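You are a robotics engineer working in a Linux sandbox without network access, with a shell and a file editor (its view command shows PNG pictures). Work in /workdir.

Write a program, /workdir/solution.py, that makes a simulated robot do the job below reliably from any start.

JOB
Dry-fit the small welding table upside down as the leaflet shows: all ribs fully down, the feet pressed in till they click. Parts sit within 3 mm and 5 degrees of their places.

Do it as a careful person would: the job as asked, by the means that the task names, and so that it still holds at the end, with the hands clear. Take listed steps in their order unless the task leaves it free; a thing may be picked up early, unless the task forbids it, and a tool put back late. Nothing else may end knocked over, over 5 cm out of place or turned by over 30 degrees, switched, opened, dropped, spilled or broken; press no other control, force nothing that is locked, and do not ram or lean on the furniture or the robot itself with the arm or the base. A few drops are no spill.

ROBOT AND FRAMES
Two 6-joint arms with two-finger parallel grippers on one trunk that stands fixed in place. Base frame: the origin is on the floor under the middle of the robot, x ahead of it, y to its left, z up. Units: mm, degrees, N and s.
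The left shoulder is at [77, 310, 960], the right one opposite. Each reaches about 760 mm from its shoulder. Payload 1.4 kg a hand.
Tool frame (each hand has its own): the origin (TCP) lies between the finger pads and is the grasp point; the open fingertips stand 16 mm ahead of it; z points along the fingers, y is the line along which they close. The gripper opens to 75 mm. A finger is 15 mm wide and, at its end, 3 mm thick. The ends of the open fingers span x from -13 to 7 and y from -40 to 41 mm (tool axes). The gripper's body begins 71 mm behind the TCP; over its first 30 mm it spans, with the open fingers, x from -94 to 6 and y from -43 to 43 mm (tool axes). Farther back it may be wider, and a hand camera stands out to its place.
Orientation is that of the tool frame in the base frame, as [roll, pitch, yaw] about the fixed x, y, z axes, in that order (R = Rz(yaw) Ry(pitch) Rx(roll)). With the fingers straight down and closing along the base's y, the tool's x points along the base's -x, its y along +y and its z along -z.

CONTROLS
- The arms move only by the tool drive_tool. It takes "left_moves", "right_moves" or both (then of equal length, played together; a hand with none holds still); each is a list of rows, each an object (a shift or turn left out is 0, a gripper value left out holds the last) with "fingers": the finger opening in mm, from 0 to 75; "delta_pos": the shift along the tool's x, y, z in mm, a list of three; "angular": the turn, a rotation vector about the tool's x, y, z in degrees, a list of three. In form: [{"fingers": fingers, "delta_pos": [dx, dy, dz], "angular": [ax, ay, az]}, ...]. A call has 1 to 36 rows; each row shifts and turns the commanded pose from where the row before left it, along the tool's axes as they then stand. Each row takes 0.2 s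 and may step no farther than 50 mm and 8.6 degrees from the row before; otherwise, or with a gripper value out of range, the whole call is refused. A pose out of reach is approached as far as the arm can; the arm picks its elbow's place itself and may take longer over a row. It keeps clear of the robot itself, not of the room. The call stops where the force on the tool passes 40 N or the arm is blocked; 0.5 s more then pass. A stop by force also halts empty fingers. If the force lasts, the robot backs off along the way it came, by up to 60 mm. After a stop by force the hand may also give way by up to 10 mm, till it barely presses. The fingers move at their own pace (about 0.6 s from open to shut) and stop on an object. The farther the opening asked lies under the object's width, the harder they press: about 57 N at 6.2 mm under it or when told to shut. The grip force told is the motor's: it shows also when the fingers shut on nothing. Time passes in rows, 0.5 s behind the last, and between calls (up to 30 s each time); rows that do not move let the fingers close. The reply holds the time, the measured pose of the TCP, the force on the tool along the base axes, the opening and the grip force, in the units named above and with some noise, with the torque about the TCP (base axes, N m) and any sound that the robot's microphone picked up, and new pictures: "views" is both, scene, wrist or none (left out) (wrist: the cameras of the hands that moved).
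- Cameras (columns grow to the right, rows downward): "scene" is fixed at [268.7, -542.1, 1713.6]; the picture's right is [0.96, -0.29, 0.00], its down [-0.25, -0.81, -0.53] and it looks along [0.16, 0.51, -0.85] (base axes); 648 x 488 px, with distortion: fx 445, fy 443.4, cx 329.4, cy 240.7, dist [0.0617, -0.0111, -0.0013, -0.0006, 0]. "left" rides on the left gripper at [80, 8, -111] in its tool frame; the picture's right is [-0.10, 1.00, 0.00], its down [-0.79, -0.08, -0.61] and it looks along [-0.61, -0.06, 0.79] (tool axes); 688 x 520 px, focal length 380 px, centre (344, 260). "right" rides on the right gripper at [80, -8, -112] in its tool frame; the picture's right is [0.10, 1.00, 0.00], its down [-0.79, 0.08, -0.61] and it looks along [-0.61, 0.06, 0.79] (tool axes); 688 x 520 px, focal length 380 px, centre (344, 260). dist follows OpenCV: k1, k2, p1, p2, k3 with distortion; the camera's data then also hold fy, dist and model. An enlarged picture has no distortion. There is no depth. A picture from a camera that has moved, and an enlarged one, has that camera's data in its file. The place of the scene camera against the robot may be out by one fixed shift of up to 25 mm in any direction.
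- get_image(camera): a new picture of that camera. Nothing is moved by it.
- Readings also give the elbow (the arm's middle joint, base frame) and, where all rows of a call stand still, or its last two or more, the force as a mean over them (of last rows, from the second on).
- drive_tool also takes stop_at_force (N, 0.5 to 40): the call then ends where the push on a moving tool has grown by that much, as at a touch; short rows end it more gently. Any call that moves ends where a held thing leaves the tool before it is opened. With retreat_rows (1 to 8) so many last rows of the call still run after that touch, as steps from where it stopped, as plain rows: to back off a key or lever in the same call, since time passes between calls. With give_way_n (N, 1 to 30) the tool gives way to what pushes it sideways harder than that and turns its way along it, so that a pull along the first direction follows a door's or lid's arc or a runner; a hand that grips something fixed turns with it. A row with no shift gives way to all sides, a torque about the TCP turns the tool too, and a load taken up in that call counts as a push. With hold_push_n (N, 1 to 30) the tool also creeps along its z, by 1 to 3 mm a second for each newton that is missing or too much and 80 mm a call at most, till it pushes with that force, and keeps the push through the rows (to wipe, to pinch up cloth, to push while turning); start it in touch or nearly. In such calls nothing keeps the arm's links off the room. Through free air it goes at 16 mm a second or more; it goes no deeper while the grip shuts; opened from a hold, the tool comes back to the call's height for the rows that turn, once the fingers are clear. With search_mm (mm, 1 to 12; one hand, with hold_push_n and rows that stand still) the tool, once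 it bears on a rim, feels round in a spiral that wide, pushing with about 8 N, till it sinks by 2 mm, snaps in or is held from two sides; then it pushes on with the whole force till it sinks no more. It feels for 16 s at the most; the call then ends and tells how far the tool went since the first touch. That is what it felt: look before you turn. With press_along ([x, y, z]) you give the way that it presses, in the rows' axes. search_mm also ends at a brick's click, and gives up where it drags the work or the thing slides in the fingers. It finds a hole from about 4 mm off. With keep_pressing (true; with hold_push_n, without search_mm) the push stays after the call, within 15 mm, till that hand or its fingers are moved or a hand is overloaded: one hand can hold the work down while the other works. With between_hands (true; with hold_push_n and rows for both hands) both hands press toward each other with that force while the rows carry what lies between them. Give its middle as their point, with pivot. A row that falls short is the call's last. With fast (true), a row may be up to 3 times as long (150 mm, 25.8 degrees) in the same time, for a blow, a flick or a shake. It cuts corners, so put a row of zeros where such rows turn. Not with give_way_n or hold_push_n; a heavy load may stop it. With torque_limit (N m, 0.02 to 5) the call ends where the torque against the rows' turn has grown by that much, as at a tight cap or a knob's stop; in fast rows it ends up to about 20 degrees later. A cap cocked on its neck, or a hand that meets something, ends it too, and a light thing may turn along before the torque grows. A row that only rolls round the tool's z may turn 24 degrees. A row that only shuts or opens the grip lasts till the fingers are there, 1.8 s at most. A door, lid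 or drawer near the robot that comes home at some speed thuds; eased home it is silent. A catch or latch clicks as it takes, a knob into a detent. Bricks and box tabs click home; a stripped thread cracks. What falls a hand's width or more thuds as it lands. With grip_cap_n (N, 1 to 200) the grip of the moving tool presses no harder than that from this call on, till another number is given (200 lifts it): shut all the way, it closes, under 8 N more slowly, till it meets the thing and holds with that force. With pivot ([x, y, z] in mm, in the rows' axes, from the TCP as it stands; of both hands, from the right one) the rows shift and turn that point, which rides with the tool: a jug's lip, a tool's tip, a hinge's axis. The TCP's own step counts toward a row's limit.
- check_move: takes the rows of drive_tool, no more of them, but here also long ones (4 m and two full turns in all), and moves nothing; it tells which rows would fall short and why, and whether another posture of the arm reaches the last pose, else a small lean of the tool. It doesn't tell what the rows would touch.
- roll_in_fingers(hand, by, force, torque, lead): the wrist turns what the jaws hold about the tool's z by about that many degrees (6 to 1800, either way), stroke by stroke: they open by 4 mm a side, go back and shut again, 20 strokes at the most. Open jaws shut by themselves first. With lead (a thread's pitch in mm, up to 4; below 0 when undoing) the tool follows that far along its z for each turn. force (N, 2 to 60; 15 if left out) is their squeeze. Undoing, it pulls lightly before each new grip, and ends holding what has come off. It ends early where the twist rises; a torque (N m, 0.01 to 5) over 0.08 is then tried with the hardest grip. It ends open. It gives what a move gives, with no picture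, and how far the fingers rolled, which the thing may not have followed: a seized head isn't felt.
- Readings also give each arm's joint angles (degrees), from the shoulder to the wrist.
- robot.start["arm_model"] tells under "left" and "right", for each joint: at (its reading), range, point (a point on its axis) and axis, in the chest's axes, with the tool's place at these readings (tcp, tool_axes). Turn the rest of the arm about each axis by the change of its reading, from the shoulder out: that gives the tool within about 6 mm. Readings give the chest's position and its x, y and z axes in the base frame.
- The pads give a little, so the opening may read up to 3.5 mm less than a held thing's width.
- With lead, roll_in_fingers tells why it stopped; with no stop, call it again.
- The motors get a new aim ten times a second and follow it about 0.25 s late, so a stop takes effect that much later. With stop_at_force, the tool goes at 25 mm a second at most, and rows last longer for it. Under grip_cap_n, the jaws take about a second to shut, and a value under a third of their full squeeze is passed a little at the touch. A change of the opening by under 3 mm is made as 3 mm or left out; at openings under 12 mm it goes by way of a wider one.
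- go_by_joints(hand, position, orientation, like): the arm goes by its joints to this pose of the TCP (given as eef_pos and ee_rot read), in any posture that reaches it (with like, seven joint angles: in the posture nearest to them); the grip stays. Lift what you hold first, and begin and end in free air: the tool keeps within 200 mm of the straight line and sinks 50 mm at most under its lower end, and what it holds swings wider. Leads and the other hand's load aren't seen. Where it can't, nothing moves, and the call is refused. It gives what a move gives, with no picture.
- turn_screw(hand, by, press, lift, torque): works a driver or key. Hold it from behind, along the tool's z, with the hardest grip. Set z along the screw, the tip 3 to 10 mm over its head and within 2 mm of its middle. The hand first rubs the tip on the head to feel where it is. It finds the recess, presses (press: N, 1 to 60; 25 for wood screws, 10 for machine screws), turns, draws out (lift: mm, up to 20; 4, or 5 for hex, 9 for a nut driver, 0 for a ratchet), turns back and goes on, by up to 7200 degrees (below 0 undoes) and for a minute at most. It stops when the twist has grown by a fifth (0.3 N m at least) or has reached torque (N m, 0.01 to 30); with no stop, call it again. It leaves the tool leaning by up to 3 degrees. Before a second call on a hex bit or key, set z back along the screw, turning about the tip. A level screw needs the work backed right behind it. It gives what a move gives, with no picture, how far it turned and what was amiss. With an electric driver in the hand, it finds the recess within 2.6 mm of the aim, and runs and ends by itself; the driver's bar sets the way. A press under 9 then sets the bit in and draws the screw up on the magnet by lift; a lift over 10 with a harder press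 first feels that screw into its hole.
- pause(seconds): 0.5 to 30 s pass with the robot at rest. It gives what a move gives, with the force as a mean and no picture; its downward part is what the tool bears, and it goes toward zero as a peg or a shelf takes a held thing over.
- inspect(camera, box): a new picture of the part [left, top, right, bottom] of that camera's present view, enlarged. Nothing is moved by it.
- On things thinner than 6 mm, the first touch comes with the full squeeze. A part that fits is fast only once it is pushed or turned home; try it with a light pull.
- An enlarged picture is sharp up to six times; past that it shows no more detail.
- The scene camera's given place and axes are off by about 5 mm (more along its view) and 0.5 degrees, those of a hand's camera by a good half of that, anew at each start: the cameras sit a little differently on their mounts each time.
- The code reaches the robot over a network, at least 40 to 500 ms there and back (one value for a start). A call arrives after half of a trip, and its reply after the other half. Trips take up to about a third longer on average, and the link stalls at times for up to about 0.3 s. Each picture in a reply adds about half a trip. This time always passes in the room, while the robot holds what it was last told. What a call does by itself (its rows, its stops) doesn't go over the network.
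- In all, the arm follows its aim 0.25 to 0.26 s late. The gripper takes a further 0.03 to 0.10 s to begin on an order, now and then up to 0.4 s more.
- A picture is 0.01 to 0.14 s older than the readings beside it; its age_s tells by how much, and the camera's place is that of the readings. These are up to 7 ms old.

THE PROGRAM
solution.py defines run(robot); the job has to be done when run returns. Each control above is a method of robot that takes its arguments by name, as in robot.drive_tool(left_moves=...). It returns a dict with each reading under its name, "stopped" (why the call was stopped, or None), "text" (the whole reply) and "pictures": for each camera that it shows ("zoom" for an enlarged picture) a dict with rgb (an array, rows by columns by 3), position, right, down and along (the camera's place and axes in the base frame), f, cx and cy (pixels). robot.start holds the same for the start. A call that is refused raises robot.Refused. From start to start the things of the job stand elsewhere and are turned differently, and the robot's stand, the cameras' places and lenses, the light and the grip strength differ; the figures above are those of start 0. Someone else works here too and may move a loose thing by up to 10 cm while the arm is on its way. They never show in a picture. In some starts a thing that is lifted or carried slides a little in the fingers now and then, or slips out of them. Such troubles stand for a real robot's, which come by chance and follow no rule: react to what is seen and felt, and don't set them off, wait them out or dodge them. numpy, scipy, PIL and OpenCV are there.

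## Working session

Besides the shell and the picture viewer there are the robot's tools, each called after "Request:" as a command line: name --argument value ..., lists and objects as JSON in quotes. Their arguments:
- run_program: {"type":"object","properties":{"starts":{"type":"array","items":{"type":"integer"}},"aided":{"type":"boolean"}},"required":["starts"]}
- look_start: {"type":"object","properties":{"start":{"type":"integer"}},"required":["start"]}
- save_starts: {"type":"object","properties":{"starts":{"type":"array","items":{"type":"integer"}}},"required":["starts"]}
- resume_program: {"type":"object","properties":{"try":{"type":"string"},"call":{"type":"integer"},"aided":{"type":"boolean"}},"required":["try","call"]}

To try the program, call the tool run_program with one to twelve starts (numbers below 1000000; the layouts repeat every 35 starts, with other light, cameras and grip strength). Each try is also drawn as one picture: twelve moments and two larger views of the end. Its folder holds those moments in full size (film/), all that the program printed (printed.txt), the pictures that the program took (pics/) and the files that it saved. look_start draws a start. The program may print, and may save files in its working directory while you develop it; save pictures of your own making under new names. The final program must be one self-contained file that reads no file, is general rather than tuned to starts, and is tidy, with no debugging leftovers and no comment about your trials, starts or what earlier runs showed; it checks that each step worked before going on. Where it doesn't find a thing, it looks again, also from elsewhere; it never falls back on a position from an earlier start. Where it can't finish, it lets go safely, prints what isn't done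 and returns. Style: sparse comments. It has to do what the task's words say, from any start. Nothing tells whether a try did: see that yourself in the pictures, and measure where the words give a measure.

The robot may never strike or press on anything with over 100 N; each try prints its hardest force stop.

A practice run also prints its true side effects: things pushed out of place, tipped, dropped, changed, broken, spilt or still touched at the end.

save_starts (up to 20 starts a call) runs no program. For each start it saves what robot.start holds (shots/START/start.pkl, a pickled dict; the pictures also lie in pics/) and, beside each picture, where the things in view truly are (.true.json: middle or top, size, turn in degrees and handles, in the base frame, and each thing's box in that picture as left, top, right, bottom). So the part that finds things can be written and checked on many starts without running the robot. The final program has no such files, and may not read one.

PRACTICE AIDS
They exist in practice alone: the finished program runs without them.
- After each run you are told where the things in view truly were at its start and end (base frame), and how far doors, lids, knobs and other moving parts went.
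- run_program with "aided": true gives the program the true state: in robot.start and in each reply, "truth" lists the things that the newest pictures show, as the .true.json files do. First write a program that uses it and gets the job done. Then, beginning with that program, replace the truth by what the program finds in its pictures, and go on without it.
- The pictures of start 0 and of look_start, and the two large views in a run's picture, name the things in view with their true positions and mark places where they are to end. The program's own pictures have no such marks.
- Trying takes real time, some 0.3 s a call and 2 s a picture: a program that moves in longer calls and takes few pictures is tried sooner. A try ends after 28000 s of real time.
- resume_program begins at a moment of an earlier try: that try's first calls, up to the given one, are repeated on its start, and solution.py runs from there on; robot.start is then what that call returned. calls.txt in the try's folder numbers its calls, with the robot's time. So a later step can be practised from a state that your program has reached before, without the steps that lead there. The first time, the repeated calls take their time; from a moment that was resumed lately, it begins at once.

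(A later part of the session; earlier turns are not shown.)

View /workdir/v/m.png

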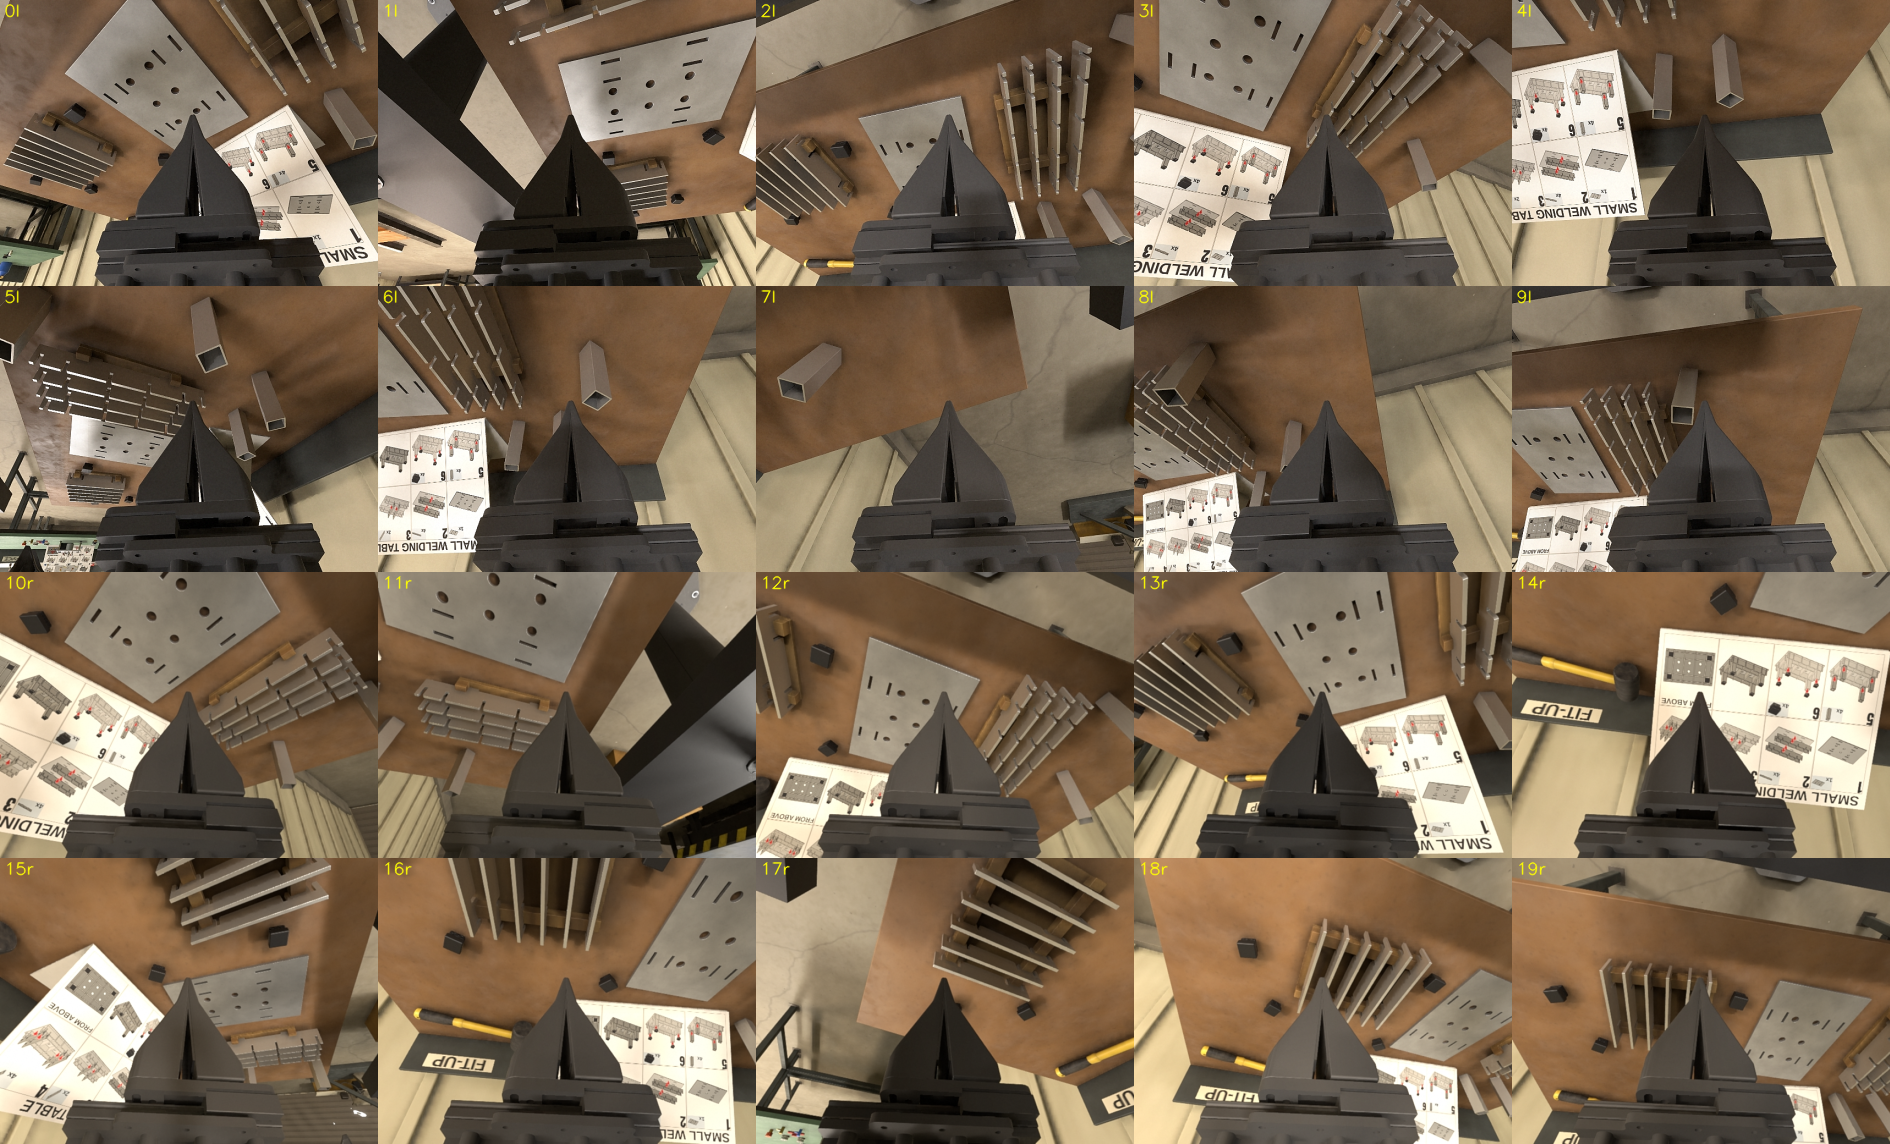

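Request:
run_program --starts '[12,13,14,15,17,18,19,20,21,22,23,24]'

```text
start 12: the program ran to its end; ended at 58 s after 46 calls; force stops 0; side effects: none; picture: runs/013_start12/film.png
truly, at the start (base frame, mm): slotted table plate middle [524.0, 11.0, 743.0], turned -93.0 degrees; long tabbed rib middle [461.0, 336.0, 773.0], turned 2.0 degrees; long tabbed rib middle [462.0, 300.0, 773.0], turned 2.0 degrees; long tabbed rib middle [464.0, 264.0, 773.0], turned 2.0 degrees; long tabbed rib middle [465.0, 228.0, 773.0], turned 2.0 degrees; short cross rib middle [566.0, -250.0, 770.0], turned 4.0 degrees; short cross rib middle [569.0, -286.0, 770.0], turned 4.0 degrees; short cross rib middle [571.0, -322.0, 770.0], turned 4.0 degrees; short cross rib middle [574.0, -358.0, 770.0], turned 4.0 degrees; short cross rib middle [577.0, -393.0, 770.0], turned 4.0 degrees; short cross rib middle [580.0, -429.0, 770.0], turned 4.0 degrees; square tube leg middle [662.0, 389.0, 800.0], turned -130.0 degrees; square tube leg middle [563.0, 416.0, 800.0], turned -153.0 degrees; square tube leg middle [429.0, 409.0, 800.0], turned 25.0 degrees; square tube leg middle [350.0, 451.0, 800.0], turned 143.0 degrees; push-in foot middle [680.0, -154.0, 752.0], turned 112.0 degrees
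truly, at the end (base frame, mm): slotted table plate middle [524.0, 11.0, 743.0], turned -93.0 degrees; long tabbed rib middle [461.0, 336.0, 773.0], turned 2.0 degrees; long tabbed rib middle [462.0, 300.0, 773.0], turned 2.0 degrees; long tabbed rib middle [464.0, 264.0, 773.0], turned 2.0 degrees; long tabbed rib middle [465.0, 228.0, 773.0], turned 2.0 degrees; short cross rib middle [566.0, -250.0, 770.0], turned 4.0 degrees; short cross rib middle [569.0, -286.0, 770.0], turned 4.0 degrees; short cross rib middle [571.0, -322.0, 770.0], turned 4.0 degrees; short cross rib middle [574.0, -358.0, 770.0], turned 4.0 degrees; short cross rib middle [577.0, -393.0, 770.0], turned 4.0 degrees; short cross rib middle [580.0, -429.0, 770.0], turned 4.0 degrees; square tube leg middle [662.0, 389.0, 800.0], turned -130.0 degrees; square tube leg middle [563.0, 416.0, 800.0], turned -153.0 degrees; square tube leg middle [429.0, 409.0, 800.0], turned 25.0 degrees; square tube leg middle [350.0, 451.0, 800.0], turned 143.0 degrees; push-in foot middle [680.0, -154.0, 752.0], turned 112.0 degrees

start 13: the program ran to its end; ended at 69 s after 46 calls; force stops 0; side effects: none; picture: runs/013_start13/film.png
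truly, at the start (base frame, mm): slotted table plate middle [532.0, 115.0, 743.0], turned -88.0 degrees; long tabbed rib middle [501.0, 445.0, 773.0], turned -5.0 degrees; long tabbed rib middle [497.0, 409.0, 773.0], turned -5.0 degrees; long tabbed rib middle [494.0, 374.0, 773.0], turned -5.0 degrees; long tabbed rib middle [491.0, 338.0, 773.0], turned -5.0 degrees; short cross rib middle [577.0, -87.0, 770.0], turned -4.0 degrees; short cross rib middle [574.0, -123.0, 770.0], turned -4.0 degrees; short cross rib middle [572.0, -159.0, 770.0], turned -4.0 degrees; short cross rib middle [569.0, -195.0, 770.0], turned -4.0 degrees; short cross rib middle [566.0, -230.0, 770.0], turned -4.0 degrees; short cross rib middle [564.0, -266.0, 770.0], turned -4.0 degrees; square tube leg middle [378.0, 589.0, 800.0], turned 98.0 degrees; square tube leg middle [386.0, 183.0, 800.0], turned -112.0 degrees; square tube leg middle [709.0, 468.0, 800.0], turned 70.0 degrees; square tube leg middle [701.0, 295.0, 800.0], turned 133.0 degrees; push-in foot middle [361.0, -8.0, 752.0], turned -134.0 degrees
truly, at the end (base frame, mm): slotted table plate middle [532.0, 115.0, 743.0], turned -88.0 degrees; long tabbed rib middle [501.0, 445.0, 773.0], turned -5.0 degrees; long tabbed rib middle [497.0, 409.0, 773.0], turned -5.0 degrees; long tabbed rib middle [494.0, 374.0, 773.0], turned -5.0 degrees; long tabbed rib middle [491.0, 338.0, 773.0], turned -5.0 degrees; short cross rib middle [577.0, -87.0, 770.0], turned -4.0 degrees; short cross rib middle [574.0, -123.0, 770.0], turned -4.0 degrees; short cross rib middle [572.0, -159.0, 770.0], turned -4.0 degrees; short cross rib middle [569.0, -195.0, 770.0], turned -4.0 degrees; short cross rib middle [566.0, -230.0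, 770.0], turned -4.0 degrees; short cross rib middle [564.0, -266.0, 770.0], turned -4.0 degrees; square tube leg middle [378.0, 589.0, 800.0], turned 98.0 degrees; square tube leg middle [386.0, 183.0, 800.0], turned -112.0 degrees; square tube leg middle [709.0, 468.0, 800.0], turned 70.0 degrees; square tube leg middle [701.0, 295.0, 800.0], turned 133.0 degrees; push-in foot middle [361.0, -8.0, 752.0], turned -134.0 degrees

start 14: the program ran to its end; ended at 63 s after 46 calls; force stops 0; side effects: none; picture: runs/013_start14/film.png
truly, at the start (base frame, mm): slotted table plate middle [502.0, 6.0, 743.0], turned 95.0 degrees; long tabbed rib middle [479.0, 315.0, 773.0], turned -6.0 degrees; long tabbed rib middle [475.0, 279.0, 773.0], turned -6.0 degrees; long tabbed rib middle [471.0, 243.0, 773.0], turned -6.0 degrees; long tabbed rib middle [468.0, 207.0, 773.0], turned -6.0 degrees; short cross rib middle [483.0, -194.0, 770.0], turned 7.0 degrees; short cross rib middle [487.0, -229.0, 770.0], turned 7.0 degrees; short cross rib middle [492.0, -265.0, 770.0], turned 7.0 degrees; short cross rib middle [497.0, -301.0, 770.0], turned 7.0 degrees; short cross rib middle [501.0, -336.0, 770.0], turned 7.0 degrees; short cross rib middle [506.0, -372.0, 770.0], turned 7.0 degrees; square tube leg middle [662.0, 309.0, 800.0], turned -10.0 degrees; square tube leg middle [530.0, 414.0, 800.0], turned -24.0 degrees; square tube leg middle [340.0, 385.0, 800.0], turned 42.0 degrees; square tube leg middle [404.0, 406.0, 800.0], turned 171.0 degrees; push-in foot middle [348.0, -514.0, 752.0], turned 76.0 degrees
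truly, at the end (base frame, mm): slotted table plate middle [502.0, 6.0, 743.0], turned 95.0 degrees; long tabbed rib middle [479.0, 315.0, 773.0], turned -6.0 degrees; long tabbed rib middle [475.0, 279.0, 773.0], turned -6.0 degrees; long tabbed rib middle [471.0, 243.0, 773.0], turned -6.0 degrees; long tabbed rib middle [468.0, 207.0, 773.0], turned -6.0 degrees; short cross rib middle [483.0, -194.0, 770.0], turned 7.0 degrees; short cross rib middle [487.0, -229.0, 770.0], turned 7.0 degrees; short cross rib middle [492.0, -265.0, 770.0], turned 7.0 degrees; short cross rib middle [497.0, -301.0, 770.0], turned 7.0 degrees; short cross rib middle [501.0, -336.0, 770.0], turned 7.0 degrees; short cross rib middle [506.0, -372.0, 770.0], turned 7.0 degrees; square tube leg middle [662.0, 309.0, 800.0], turned -10.0 degrees; square tube leg middle [530.0, 414.0, 800.0], turned -24.0 degrees; square tube leg middle [340.0, 385.0, 800.0], turned 42.0 degrees; square tube leg middle [404.0, 406.0, 800.0], turned 171.0 degrees; push-in foot middle [348.0, -514.0, 752.0], turned 76.0 degrees

start 15: the program ran to its end; ended at 64 s after 46 calls; force stops 0; side effects: none; picture: runs/013_start15/film.png
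truly, at the start (base frame, mm): slotted table plate middle [366.0, -43.0, 743.0], turned 177.0 degrees; long tabbed rib middle [405.0, 251.0, 773.0], turned 3.0 degrees; long tabbed rib middle [407.0, 215.0, 773.0], turned 3.0 degrees; long tabbed rib middle [409.0, 179.0, 773.0], turned 3.0 degrees; long tabbed rib middle [410.0, 143.0, 773.0], turned 3.0 degrees; short cross rib middle [443.0, -226.0, 770.0], turned 10.0 degrees; short cross rib middle [449.0, -262.0, 770.0], turned 10.0 degrees; short cross rib middle [455.0, -297.0, 770.0], turned 10.0 degrees; short cross rib middle [462.0, -333.0, 770.0], turned 10.0 degrees; short cross rib middle [468.0, -368.0, 770.0], turned 10.0 degrees; short cross rib middle [474.0, -404.0, 770.0], turned 10.0 degrees; square tube leg middle [403.0, 424.0, 800.0], turned 105.0 degrees; square tube leg middle [220.0, 361.0, 800.0], turned -55.0 degrees; square tube leg middle [479.0, 355.0, 800.0], turned 28.0 degrees; square tube leg middle [528.0, 492.0, 800.0], turned -121.0 degrees; push-in foot middle [209.0, 164.0, 752.0], turned 152.0 degrees
truly, at the end (base frame, mm): slotted table plate middle [366.0, -43.0, 743.0], turned 177.0 degrees; long tabbed rib middle [405.0, 251.0, 773.0], turned 3.0 degrees; long tabbed rib middle [407.0, 215.0, 773.0], turned 3.0 degrees; long tabbed rib middle [409.0, 179.0, 773.0], turned 3.0 degrees; long tabbed rib middle [410.0, 143.0, 773.0], turned 3.0 degrees; short cross rib middle [443.0, -226.0, 770.0], turned 10.0 degrees; short cross rib middle [449.0, -262.0, 770.0], turned 10.0 degrees; short cross rib middle [455.0, -297.0, 770.0], turned 10.0 degrees; short cross rib middle [462.0, -333.0, 770.0], turned 10.0 degrees; short cross rib middle [468.0, -368.0,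 770.0], turned 10.0 degrees; short cross rib middle [474.0, -404.0, 770.0], turned 10.0 degrees; square tube leg middle [403.0, 424.0, 800.0], turned 105.0 degrees; square tube leg middle [220.0, 361.0, 800.0], turned -55.0 degrees; square tube leg middle [479.0, 355.0, 800.0], turned 28.0 degrees; square tube leg middle [528.0, 492.0, 800.0], turned -121.0 degrees; push-in foot middle [209.0, 164.0, 752.0], turned 152.0 degrees

start 17: the program ran to its end; ended at 70 s after 46 calls; force stops 0; side effects: none; picture: runs/013_start17/film.png
truly, at the start (base frame, mm): slotted table plate middle [499.0, -51.0, 743.0], turned -90.0 degrees; long tabbed rib middle [362.0, 264.0, 773.0], turned 13.0 degrees; long tabbed rib middle [370.0, 229.0, 773.0], turned 13.0 degrees; long tabbed rib middle [378.0, 194.0, 773.0], turned 13.0 degrees; long tabbed rib middle [386.0, 159.0, 773.0], turned 13.0 degrees; short cross rib middle [539.0, -243.0, 770.0], turned 2.0 degrees; short cross rib middle [540.0, -279.0, 770.0], turned 2.0 degrees; short cross rib middle [542.0, -315.0, 770.0], turned 2.0 degrees; short cross rib middle [543.0, -351.0, 770.0], turned 2.0 degrees; short cross rib middle [544.0, -387.0, 770.0], turned 2.0 degrees; short cross rib middle [545.0, -423.0, 770.0], turned 2.0 degrees; square tube leg middle [331.0, 335.0, 800.0], turned 97.0 degrees; square tube leg middle [611.0, 354.0, 800.0], turned 30.0 degrees; square tube leg middle [586.0, 174.0, 800.0], turned 108.0 degrees; square tube leg middle [444.0, 399.0, 800.0], turned -169.0 degrees; push-in foot middle [349.0, -463.0, 752.0], turned 10.0 degrees
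truly, at the end (base frame, mm): slotted table plate middle [499.0, -51.0, 743.0], turned -90.0 degrees; long tabbed rib middle [362.0, 264.0, 773.0], turned 13.0 degrees; long tabbed rib middle [370.0, 229.0, 773.0], turned 13.0 degrees; long tabbed rib middle [378.0, 194.0, 773.0], turned 13.0 degrees; long tabbed rib middle [386.0, 159.0, 773.0], turned 13.0 degrees; short cross rib middle [539.0, -243.0, 770.0], turned 2.0 degrees; short cross rib middle [540.0, -279.0, 770.0], turned 2.0 degrees; short cross rib middle [542.0, -315.0, 770.0], turned 2.0 degrees; short cross rib middle [543.0, -351.0, 770.0], turned 2.0 degrees; short cross rib middle [544.0, -387.0, 770.0], turned 2.0 degrees; short cross rib middle [545.0, -423.0, 770.0], turned 2.0 degrees; square tube leg middle [331.0, 335.0, 800.0], turned 97.0 degrees; square tube leg middle [611.0, 354.0, 800.0], turned 30.0 degrees; square tube leg middle [586.0, 174.0, 800.0], turned 108.0 degrees; square tube leg middle [444.0, 399.0, 800.0], turned -169.0 degrees; push-in foot middle [349.0, -463.0, 752.0], turned 10.0 degrees

start 18: the program ran to its end; ended at 65 s after 46 calls; force stops 0; side effects: none; picture: runs/013_start18/film.png
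truly, at the start (base frame, mm): slotted table plate middle [481.0, -38.0, 743.0], turned 10.0 degrees; long tabbed rib middle [489.0, 347.0, 773.0], turned 3.0 degrees; long tabbed rib middle [492.0, 311.0, 773.0], turned 3.0 degrees; long tabbed rib middle [494.0, 275.0, 773.0], turned 3.0 degrees; long tabbed rib middle [496.0, 239.0, 773.0], turned 3.0 degrees; short cross rib middle [515.0, -205.0, 770.0], turned 1.0 degrees; short cross rib middle [515.0, -241.0, 770.0], turned 1.0 degrees; short cross rib middle [516.0, -277.0, 770.0], turned 1.0 degrees; short cross rib middle [517.0, -313.0, 770.0], turned 1.0 degrees; short cross rib middle [517.0, -349.0, 770.0], turned 1.0 degrees; short cross rib middle [518.0, -385.0, 770.0], turned 1.0 degrees; square tube leg middle [594.0, 155.0, 800.0], turned 25.0 degrees; square tube leg middle [539.0, 425.0, 800.0], turned 158.0 degrees; square tube leg middle [269.0, 258.0, 800.0], turned 172.0 degrees; square tube leg middle [394.0, 480.0, 800.0], turned -154.0 degrees; push-in foot middle [648.0, -264.0, 752.0], turned -101.0 degrees
truly, at the end (base frame, mm): slotted table plate middle [481.0, -38.0, 743.0], turned 10.0 degrees; long tabbed rib middle [489.0, 347.0, 773.0], turned 3.0 degrees; long tabbed rib middle [492.0, 311.0, 773.0], turned 3.0 degrees; long tabbed rib middle [494.0, 275.0, 773.0], turned 3.0 degrees; long tabbed rib middle [496.0, 239.0, 773.0], turned 3.0 degrees; short cross rib middle [515.0, -205.0, 770.0], turned 1.0 degrees; short cross rib middle [515.0, -241.0, 770.0], turned 1.0 degrees; short cross rib middle [516.0, -277.0, 770.0], turned 1.0 degrees; short cross rib middle [517.0, -313.0, 770.0], turned 1.0 degrees; short cross rib middle [517.0, -349.0, 770.0], turned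 1.0 degrees; short cross rib middle [518.0, -385.0, 770.0], turned 1.0 degrees; square tube leg middle [594.0, 155.0, 800.0], turned 25.0 degrees; square tube leg middle [539.0, 425.0, 800.0], turned 158.0 degrees; square tube leg middle [269.0, 258.0, 800.0], turned 172.0 degrees; square tube leg middle [394.0, 480.0, 800.0], turned -154.0 degrees; push-in foot middle [648.0, -264.0, 752.0], turned -101.0 degrees

start 19: the program ran to its end; ended at 61 s after 46 calls; force stops 0; side effects: none; picture: runs/013_start19/film.png
truly, at the start (base frame, mm): slotted table plate middle [478.0, -110.0, 743.0], turned 176.0 degrees; long tabbed rib middle [421.0, 297.0, 773.0], turned 8.0 degrees; long tabbed rib middle [426.0, 262.0, 773.0], turned 8.0 degrees; long tabbed rib middle [431.0, 226.0, 773.0], turned 8.0 degrees; long tabbed rib middle [436.0, 190.0, 773.0], turned 8.0 degrees; short cross rib middle [499.0, -256.0, 770.0], turned -2.0 degrees; short cross rib middle [498.0, -292.0, 770.0], turned -2.0 degrees; short cross rib middle [497.0, -328.0, 770.0], turned -2.0 degrees; short cross rib middle [496.0, -364.0, 770.0], turned -2.0 degrees; short cross rib middle [495.0, -400.0, 770.0], turned -2.0 degrees; short cross rib middle [494.0, -436.0, 770.0], turned -2.0 degrees; square tube leg middle [474.0, 364.0, 800.0], turned 120.0 degrees; square tube leg middle [560.0, 387.0, 800.0], turned 53.0 degrees; square tube leg middle [624.0, 104.0, 800.0], turned 1.0 degrees; square tube leg middle [483.0, 97.0, 800.0], turned -106.0 degrees; push-in foot middle [283.0, -59.0, 752.0], turned -175.0 degrees
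truly, at the end (base frame, mm): slotted table plate middle [478.0, -110.0, 743.0], turned 176.0 degrees; long tabbed rib middle [421.0, 297.0, 773.0], turned 8.0 degrees; long tabbed rib middle [426.0, 262.0, 773.0], turned 8.0 degrees; long tabbed rib middle [431.0, 226.0, 773.0], turned 8.0 degrees; long tabbed rib middle [436.0, 190.0, 773.0], turned 8.0 degrees; short cross rib middle [499.0, -256.0, 770.0], turned -2.0 degrees; short cross rib middle [498.0, -292.0, 770.0], turned -2.0 degrees; short cross rib middle [497.0, -328.0, 770.0], turned -2.0 degrees; short cross rib middle [496.0, -364.0, 770.0], turned -2.0 degrees; short cross rib middle [495.0, -400.0, 770.0], turned -2.0 degrees; short cross rib middle [494.0, -436.0, 770.0], turned -2.0 degrees; square tube leg middle [474.0, 364.0, 800.0], turned 120.0 degrees; square tube leg middle [560.0, 387.0, 800.0], turned 53.0 degrees; square tube leg middle [624.0, 104.0, 800.0], turned 1.0 degrees; square tube leg middle [483.0, 97.0, 800.0], turned -106.0 degrees; push-in foot middle [328.0, -400.0, 752.0], turned -173.0 degrees

start 20: the program ran to its end; ended at 62 s after 46 calls; force stops 0; side effects: none; picture: runs/013_start20/film.png
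truly, at the start (base frame, mm): slotted table plate middle [472.0, -63.0, 743.0], turned 93.0 degrees; long tabbed rib middle [480.0, 244.0, 773.0], turned -1.0 degrees; long tabbed rib middle [479.0, 208.0, 773.0], turned -1.0 degrees; long tabbed rib middle [478.0, 172.0, 773.0], turned -1.0 degrees; long tabbed rib middle [478.0, 136.0, 773.0], turned -1.0 degrees; short cross rib middle [499.0, -311.0, 770.0], turned 0.0 degrees; short cross rib middle [499.0, -347.0, 770.0], turned 0.0 degrees; short cross rib middle [499.0, -383.0, 770.0], turned 0.0 degrees; short cross rib middle [498.0, -419.0, 770.0], turned 0.0 degrees; short cross rib middle [498.0, -455.0, 770.0], turned 0.0 degrees; short cross rib middle [498.0, -491.0, 770.0], turned 0.0 degrees; square tube leg middle [559.0, 306.0, 800.0], turned -58.0 degrees; square tube leg middle [630.0, 340.0, 800.0], turned -74.0 degrees; square tube leg middle [296.0, 216.0, 800.0], turned 68.0 degrees; square tube leg middle [533.0, 424.0, 800.0], turned -15.0 degrees; push-in foot middle [378.0, -272.0, 752.0], turned -125.0 degrees
truly, at the end (base frame, mm): slotted table plate middle [472.0, -63.0, 743.0], turned 93.0 degrees; long tabbed rib middle [480.0, 244.0, 773.0], turned -1.0 degrees; long tabbed rib middle [479.0, 208.0, 773.0], turned -1.0 degrees; long tabbed rib middle [478.0, 172.0, 773.0], turned -1.0 degrees; long tabbed rib middle [478.0, 136.0, 773.0], turned -1.0 degrees; short cross rib middle [499.0, -311.0, 770.0], turned 0.0 degrees; short cross rib middle [499.0, -347.0, 770.0], turned 0.0 degrees; short cross rib middle [499.0, -383.0, 770.0], turned 0.0 degrees; short cross rib middle [498.0, -419.0, 770.0], turned 0.0 degrees; short cross rib middle [498.0, -455.0, 770.0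], turned 0.0 degrees; short cross rib middle [498.0, -491.0, 770.0], turned 0.0 degrees; square tube leg middle [559.0, 306.0, 800.0], turned -58.0 degrees; square tube leg middle [630.0, 340.0, 800.0], turned -74.0 degrees; square tube leg middle [296.0, 216.0, 800.0], turned 68.0 degrees; square tube leg middle [533.0, 424.0, 800.0], turned -15.0 degrees; push-in foot middle [378.0, -272.0, 752.0], turned -125.0 degrees

start 21: the program ran to its end; ended at 77 s after 46 calls; force stops 0; side effects: none; picture: runs/013_start21/film.png
truly, at the start (base frame, mm): slotted table plate middle [464.0, -67.0, 743.0], turned 3.0 degrees; long tabbed rib middle [432.0, 210.0, 773.0], turned -13.0 degrees; long tabbed rib middle [423.0, 175.0, 773.0], turned -13.0 degrees; long tabbed rib middle [415.0, 140.0, 773.0], turned -13.0 degrees; long tabbed rib middle [407.0, 105.0, 773.0], turned -13.0 degrees; short cross rib middle [529.0, -290.0, 770.0], turned 7.0 degrees; short cross rib middle [534.0, -326.0, 770.0], turned 7.0 degrees; short cross rib middle [538.0, -361.0, 770.0], turned 7.0 degrees; short cross rib middle [543.0, -397.0, 770.0], turned 7.0 degrees; short cross rib middle [547.0, -433.0, 770.0], turned 7.0 degrees; short cross rib middle [552.0, -469.0, 770.0], turned 7.0 degrees; square tube leg middle [469.0, 286.0, 800.0], turned 20.0 degrees; square tube leg middle [537.0, 443.0, 800.0], turned 3.0 degrees; square tube leg middle [593.0, 414.0, 800.0], turned -54.0 degrees; square tube leg middle [291.0, 363.0, 800.0], turned -45.0 degrees; push-in foot middle [527.0, -213.0, 752.0], turned -8.0 degrees
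truly, at the end (base frame, mm): slotted table plate middle [464.0, -67.0, 743.0], turned 3.0 degrees; long tabbed rib middle [432.0, 210.0, 773.0], turned -13.0 degrees; long tabbed rib middle [423.0, 175.0, 773.0], turned -13.0 degrees; long tabbed rib middle [415.0, 140.0, 773.0], turned -13.0 degrees; long tabbed rib middle [407.0, 105.0, 773.0], turned -13.0 degrees; short cross rib middle [529.0, -290.0, 770.0], turned 7.0 degrees; short cross rib middle [534.0, -326.0, 770.0], turned 7.0 degrees; short cross rib middle [538.0, -361.0, 770.0], turned 7.0 degrees; short cross rib middle [543.0, -397.0, 770.0], turned 7.0 degrees; short cross rib middle [547.0, -433.0, 770.0], turned 7.0 degrees; short cross rib middle [552.0, -469.0, 770.0], turned 7.0 degrees; square tube leg middle [469.0, 286.0, 800.0], turned 20.0 degrees; square tube leg middle [537.0, 443.0, 800.0], turned 3.0 degrees; square tube leg middle [593.0, 414.0, 800.0], turned -54.0 degrees; square tube leg middle [291.0, 363.0, 800.0], turned -45.0 degrees; push-in foot middle [527.0, -213.0, 752.0], turned -8.0 degrees

start 22: the program ran to its end; ended at 63 s after 46 calls; force stops 0; side effects: none; picture: runs/013_start22/film.png
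truly, at the start (base frame, mm): slotted table plate middle [457.0, -70.0, 743.0], turned -159.0 degrees; long tabbed rib middle [454.0, 265.0, 773.0], turned -2.0 degrees; long tabbed rib middle [453.0, 229.0, 773.0], turned -2.0 degrees; long tabbed rib middle [452.0, 193.0, 773.0], turned -2.0 degrees; long tabbed rib middle [451.0, 157.0, 773.0], turned -2.0 degrees; short cross rib middle [571.0, -277.0, 770.0], turned 3.0 degrees; short cross rib middle [573.0, -313.0, 770.0], turned 3.0 degrees; short cross rib middle [574.0, -349.0, 770.0], turned 3.0 degrees; short cross rib middle [576.0, -385.0, 770.0], turned 3.0 degrees; short cross rib middle [578.0, -421.0, 770.0], turned 3.0 degrees; short cross rib middle [580.0, -457.0, 770.0], turned 3.0 degrees; square tube leg middle [452.0, 323.0, 800.0], turned -110.0 degrees; square tube leg middle [347.0, 388.0, 800.0], turned 98.0 degrees; square tube leg middle [265.0, 204.0, 800.0], turned 122.0 degrees; square tube leg middle [653.0, 271.0, 800.0], turned 132.0 degrees; push-in foot middle [323.0, -375.0, 752.0], turned 121.0 degrees
truly, at the end (base frame, mm): slotted table plate middle [457.0, -70.0, 743.0], turned -159.0 degrees; long tabbed rib middle [454.0, 265.0, 773.0], turned -2.0 degrees; long tabbed rib middle [453.0, 229.0, 773.0], turned -2.0 degrees; long tabbed rib middle [452.0, 193.0, 773.0], turned -2.0 degrees; long tabbed rib middle [451.0, 157.0, 773.0], turned -2.0 degrees; short cross rib middle [571.0, -277.0, 770.0], turned 3.0 degrees; short cross rib middle [573.0, -313.0, 770.0], turned 3.0 degrees; short cross rib middle [574.0, -349.0, 770.0], turned 3.0 degrees; short cross rib middle [576.0, -385.0, 770.0], turned 3.0 degrees; short cross rib middle [578.0, -421.0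, 770.0], turned 3.0 degrees; short cross rib middle [580.0, -457.0, 770.0], turned 3.0 degrees; square tube leg middle [452.0, 323.0, 800.0], turned -110.0 degrees; square tube leg middle [347.0, 388.0, 800.0], turned 98.0 degrees; square tube leg middle [265.0, 204.0, 800.0], turned 122.0 degrees; square tube leg middle [653.0, 271.0, 800.0], turned 132.0 degrees; push-in foot middle [323.0, -375.0, 752.0], turned 121.0 degrees

start 23: the program ran to its end; ended at 70 s after 46 calls; force stops 0; side effects: none; picture: runs/013_start23/film.png
truly, at the start (base frame, mm): slotted table plate middle [465.0, -52.0, 743.0], turned 179.0 degrees; long tabbed rib middle [376.0, 247.0, 773.0], turned 5.0 degrees; long tabbed rib middle [379.0, 211.0, 773.0], turned 5.0 degrees; long tabbed rib middle [382.0, 175.0, 773.0], turned 5.0 degrees; long tabbed rib middle [385.0, 139.0, 773.0], turned 5.0 degrees; short cross rib middle [504.0, -234.0, 770.0], turned 28.0 degrees; short cross rib middle [521.0, -265.0, 770.0], turned 28.0 degrees; short cross rib middle [538.0, -297.0, 770.0], turned 28.0 degrees; short cross rib middle [555.0, -329.0, 770.0], turned 28.0 degrees; short cross rib middle [572.0, -360.0, 770.0], turned 28.0 degrees; short cross rib middle [590.0, -392.0, 770.0], turned 28.0 degrees; square tube leg middle [506.0, 347.0, 800.0], turned 113.0 degrees; square tube leg middle [567.0, 333.0, 800.0], turned -61.0 degrees; square tube leg middle [616.0, 181.0, 800.0], turned -60.0 degrees; square tube leg middle [337.0, 494.0, 800.0], turned -54.0 degrees; push-in foot middle [419.0, -520.0, 752.0], turned -115.0 degrees
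truly, at the end (base frame, mm): slotted table plate middle [465.0, -52.0, 743.0], turned 179.0 degrees; long tabbed rib middle [376.0, 247.0, 773.0], turned 5.0 degrees; long tabbed rib middle [379.0, 211.0, 773.0], turned 5.0 degrees; long tabbed rib middle [382.0, 175.0, 773.0], turned 5.0 degrees; long tabbed rib middle [385.0, 139.0, 773.0], turned 5.0 degrees; short cross rib middle [504.0, -234.0, 770.0], turned 28.0 degrees; short cross rib middle [521.0, -265.0, 770.0], turned 28.0 degrees; short cross rib middle [538.0, -297.0, 770.0], turned 28.0 degrees; short cross rib middle [555.0, -329.0, 770.0], turned 28.0 degrees; short cross rib middle [572.0, -360.0, 770.0], turned 28.0 degrees; short cross rib middle [590.0, -392.0, 770.0], turned 28.0 degrees; square tube leg middle [506.0, 347.0, 800.0], turned 113.0 degrees; square tube leg middle [567.0, 333.0, 800.0], turned -61.0 degrees; square tube leg middle [616.0, 181.0, 800.0], turned -60.0 degrees; square tube leg middle [337.0, 494.0, 800.0], turned -54.0 degrees; push-in foot middle [419.0, -520.0, 752.0], turned -115.0 degrees

start 24: the program ran to its end; ended at 79 s after 46 calls; force stops 0; side effects: none; picture: runs/013_start24/film.png
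truly, at the start (base frame, mm): slotted table plate middle [450.0, -74.0, 743.0], turned -91.0 degrees; long tabbed rib middle [476.0, 227.0, 773.0], turned 2.0 degrees; long tabbed rib middle [477.0, 191.0, 773.0], turned 2.0 degrees; long tabbed rib middle [478.0, 155.0, 773.0], turned 2.0 degrees; long tabbed rib middle [480.0, 119.0, 773.0], turned 2.0 degrees; short cross rib middle [515.0, -299.0, 770.0], turned 21.0 degrees; short cross rib middle [528.0, -333.0, 770.0], turned 21.0 degrees; short cross rib middle [541.0, -366.0, 770.0], turned 21.0 degrees; short cross rib middle [554.0, -400.0, 770.0], turned 21.0 degrees; short cross rib middle [567.0, -433.0, 770.0], turned 21.0 degrees; short cross rib middle [579.0, -467.0, 770.0], turned 21.0 degrees; square tube leg middle [295.0, 372.0, 800.0], turned 132.0 degrees; square tube leg middle [495.0, 290.0, 800.0], turned 73.0 degrees; square tube leg middle [622.0, 355.0, 800.0], turned -107.0 degrees; square tube leg middle [659.0, 240.0, 800.0], turned -111.0 degrees; push-in foot middle [372.0, -374.0, 752.0], turned -126.0 degrees
truly, at the end (base frame, mm): slotted table plate middle [450.0, -74.0, 743.0], turned -91.0 degrees; long tabbed rib middle [476.0, 227.0, 773.0], turned 2.0 degrees; long tabbed rib middle [477.0, 191.0, 773.0], turned 2.0 degrees; long tabbed rib middle [478.0, 155.0, 773.0], turned 2.0 degrees; long tabbed rib middle [480.0, 119.0, 773.0], turned 2.0 degrees; short cross rib middle [515.0, -299.0, 770.0], turned 21.0 degrees; short cross rib middle [528.0, -333.0, 770.0], turned 21.0 degrees; short cross rib middle [541.0, -366.0, 770.0], turned 21.0 degrees; short cross rib middle [554.0, -400.0, 770.0], turned 21.0 degrees; short cross rib middle [567.0, -433.0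, 770.0], turned 21.0 degrees; short cross rib middle [579.0, -467.0, 770.0], turned 21.0 degrees; square tube leg middle [295.0, 372.0, 800.0], turned 132.0 degrees; square tube leg middle [495.0, 290.0, 800.0], turned 73.0 degrees; square tube leg middle [622.0, 355.0, 800.0], turned -107.0 degrees; square tube leg middle [659.0, 240.0, 800.0], turned -111.0 degrees; push-in foot middle [372.0, -374.0, 752.0], turned -126.0 degrees
```

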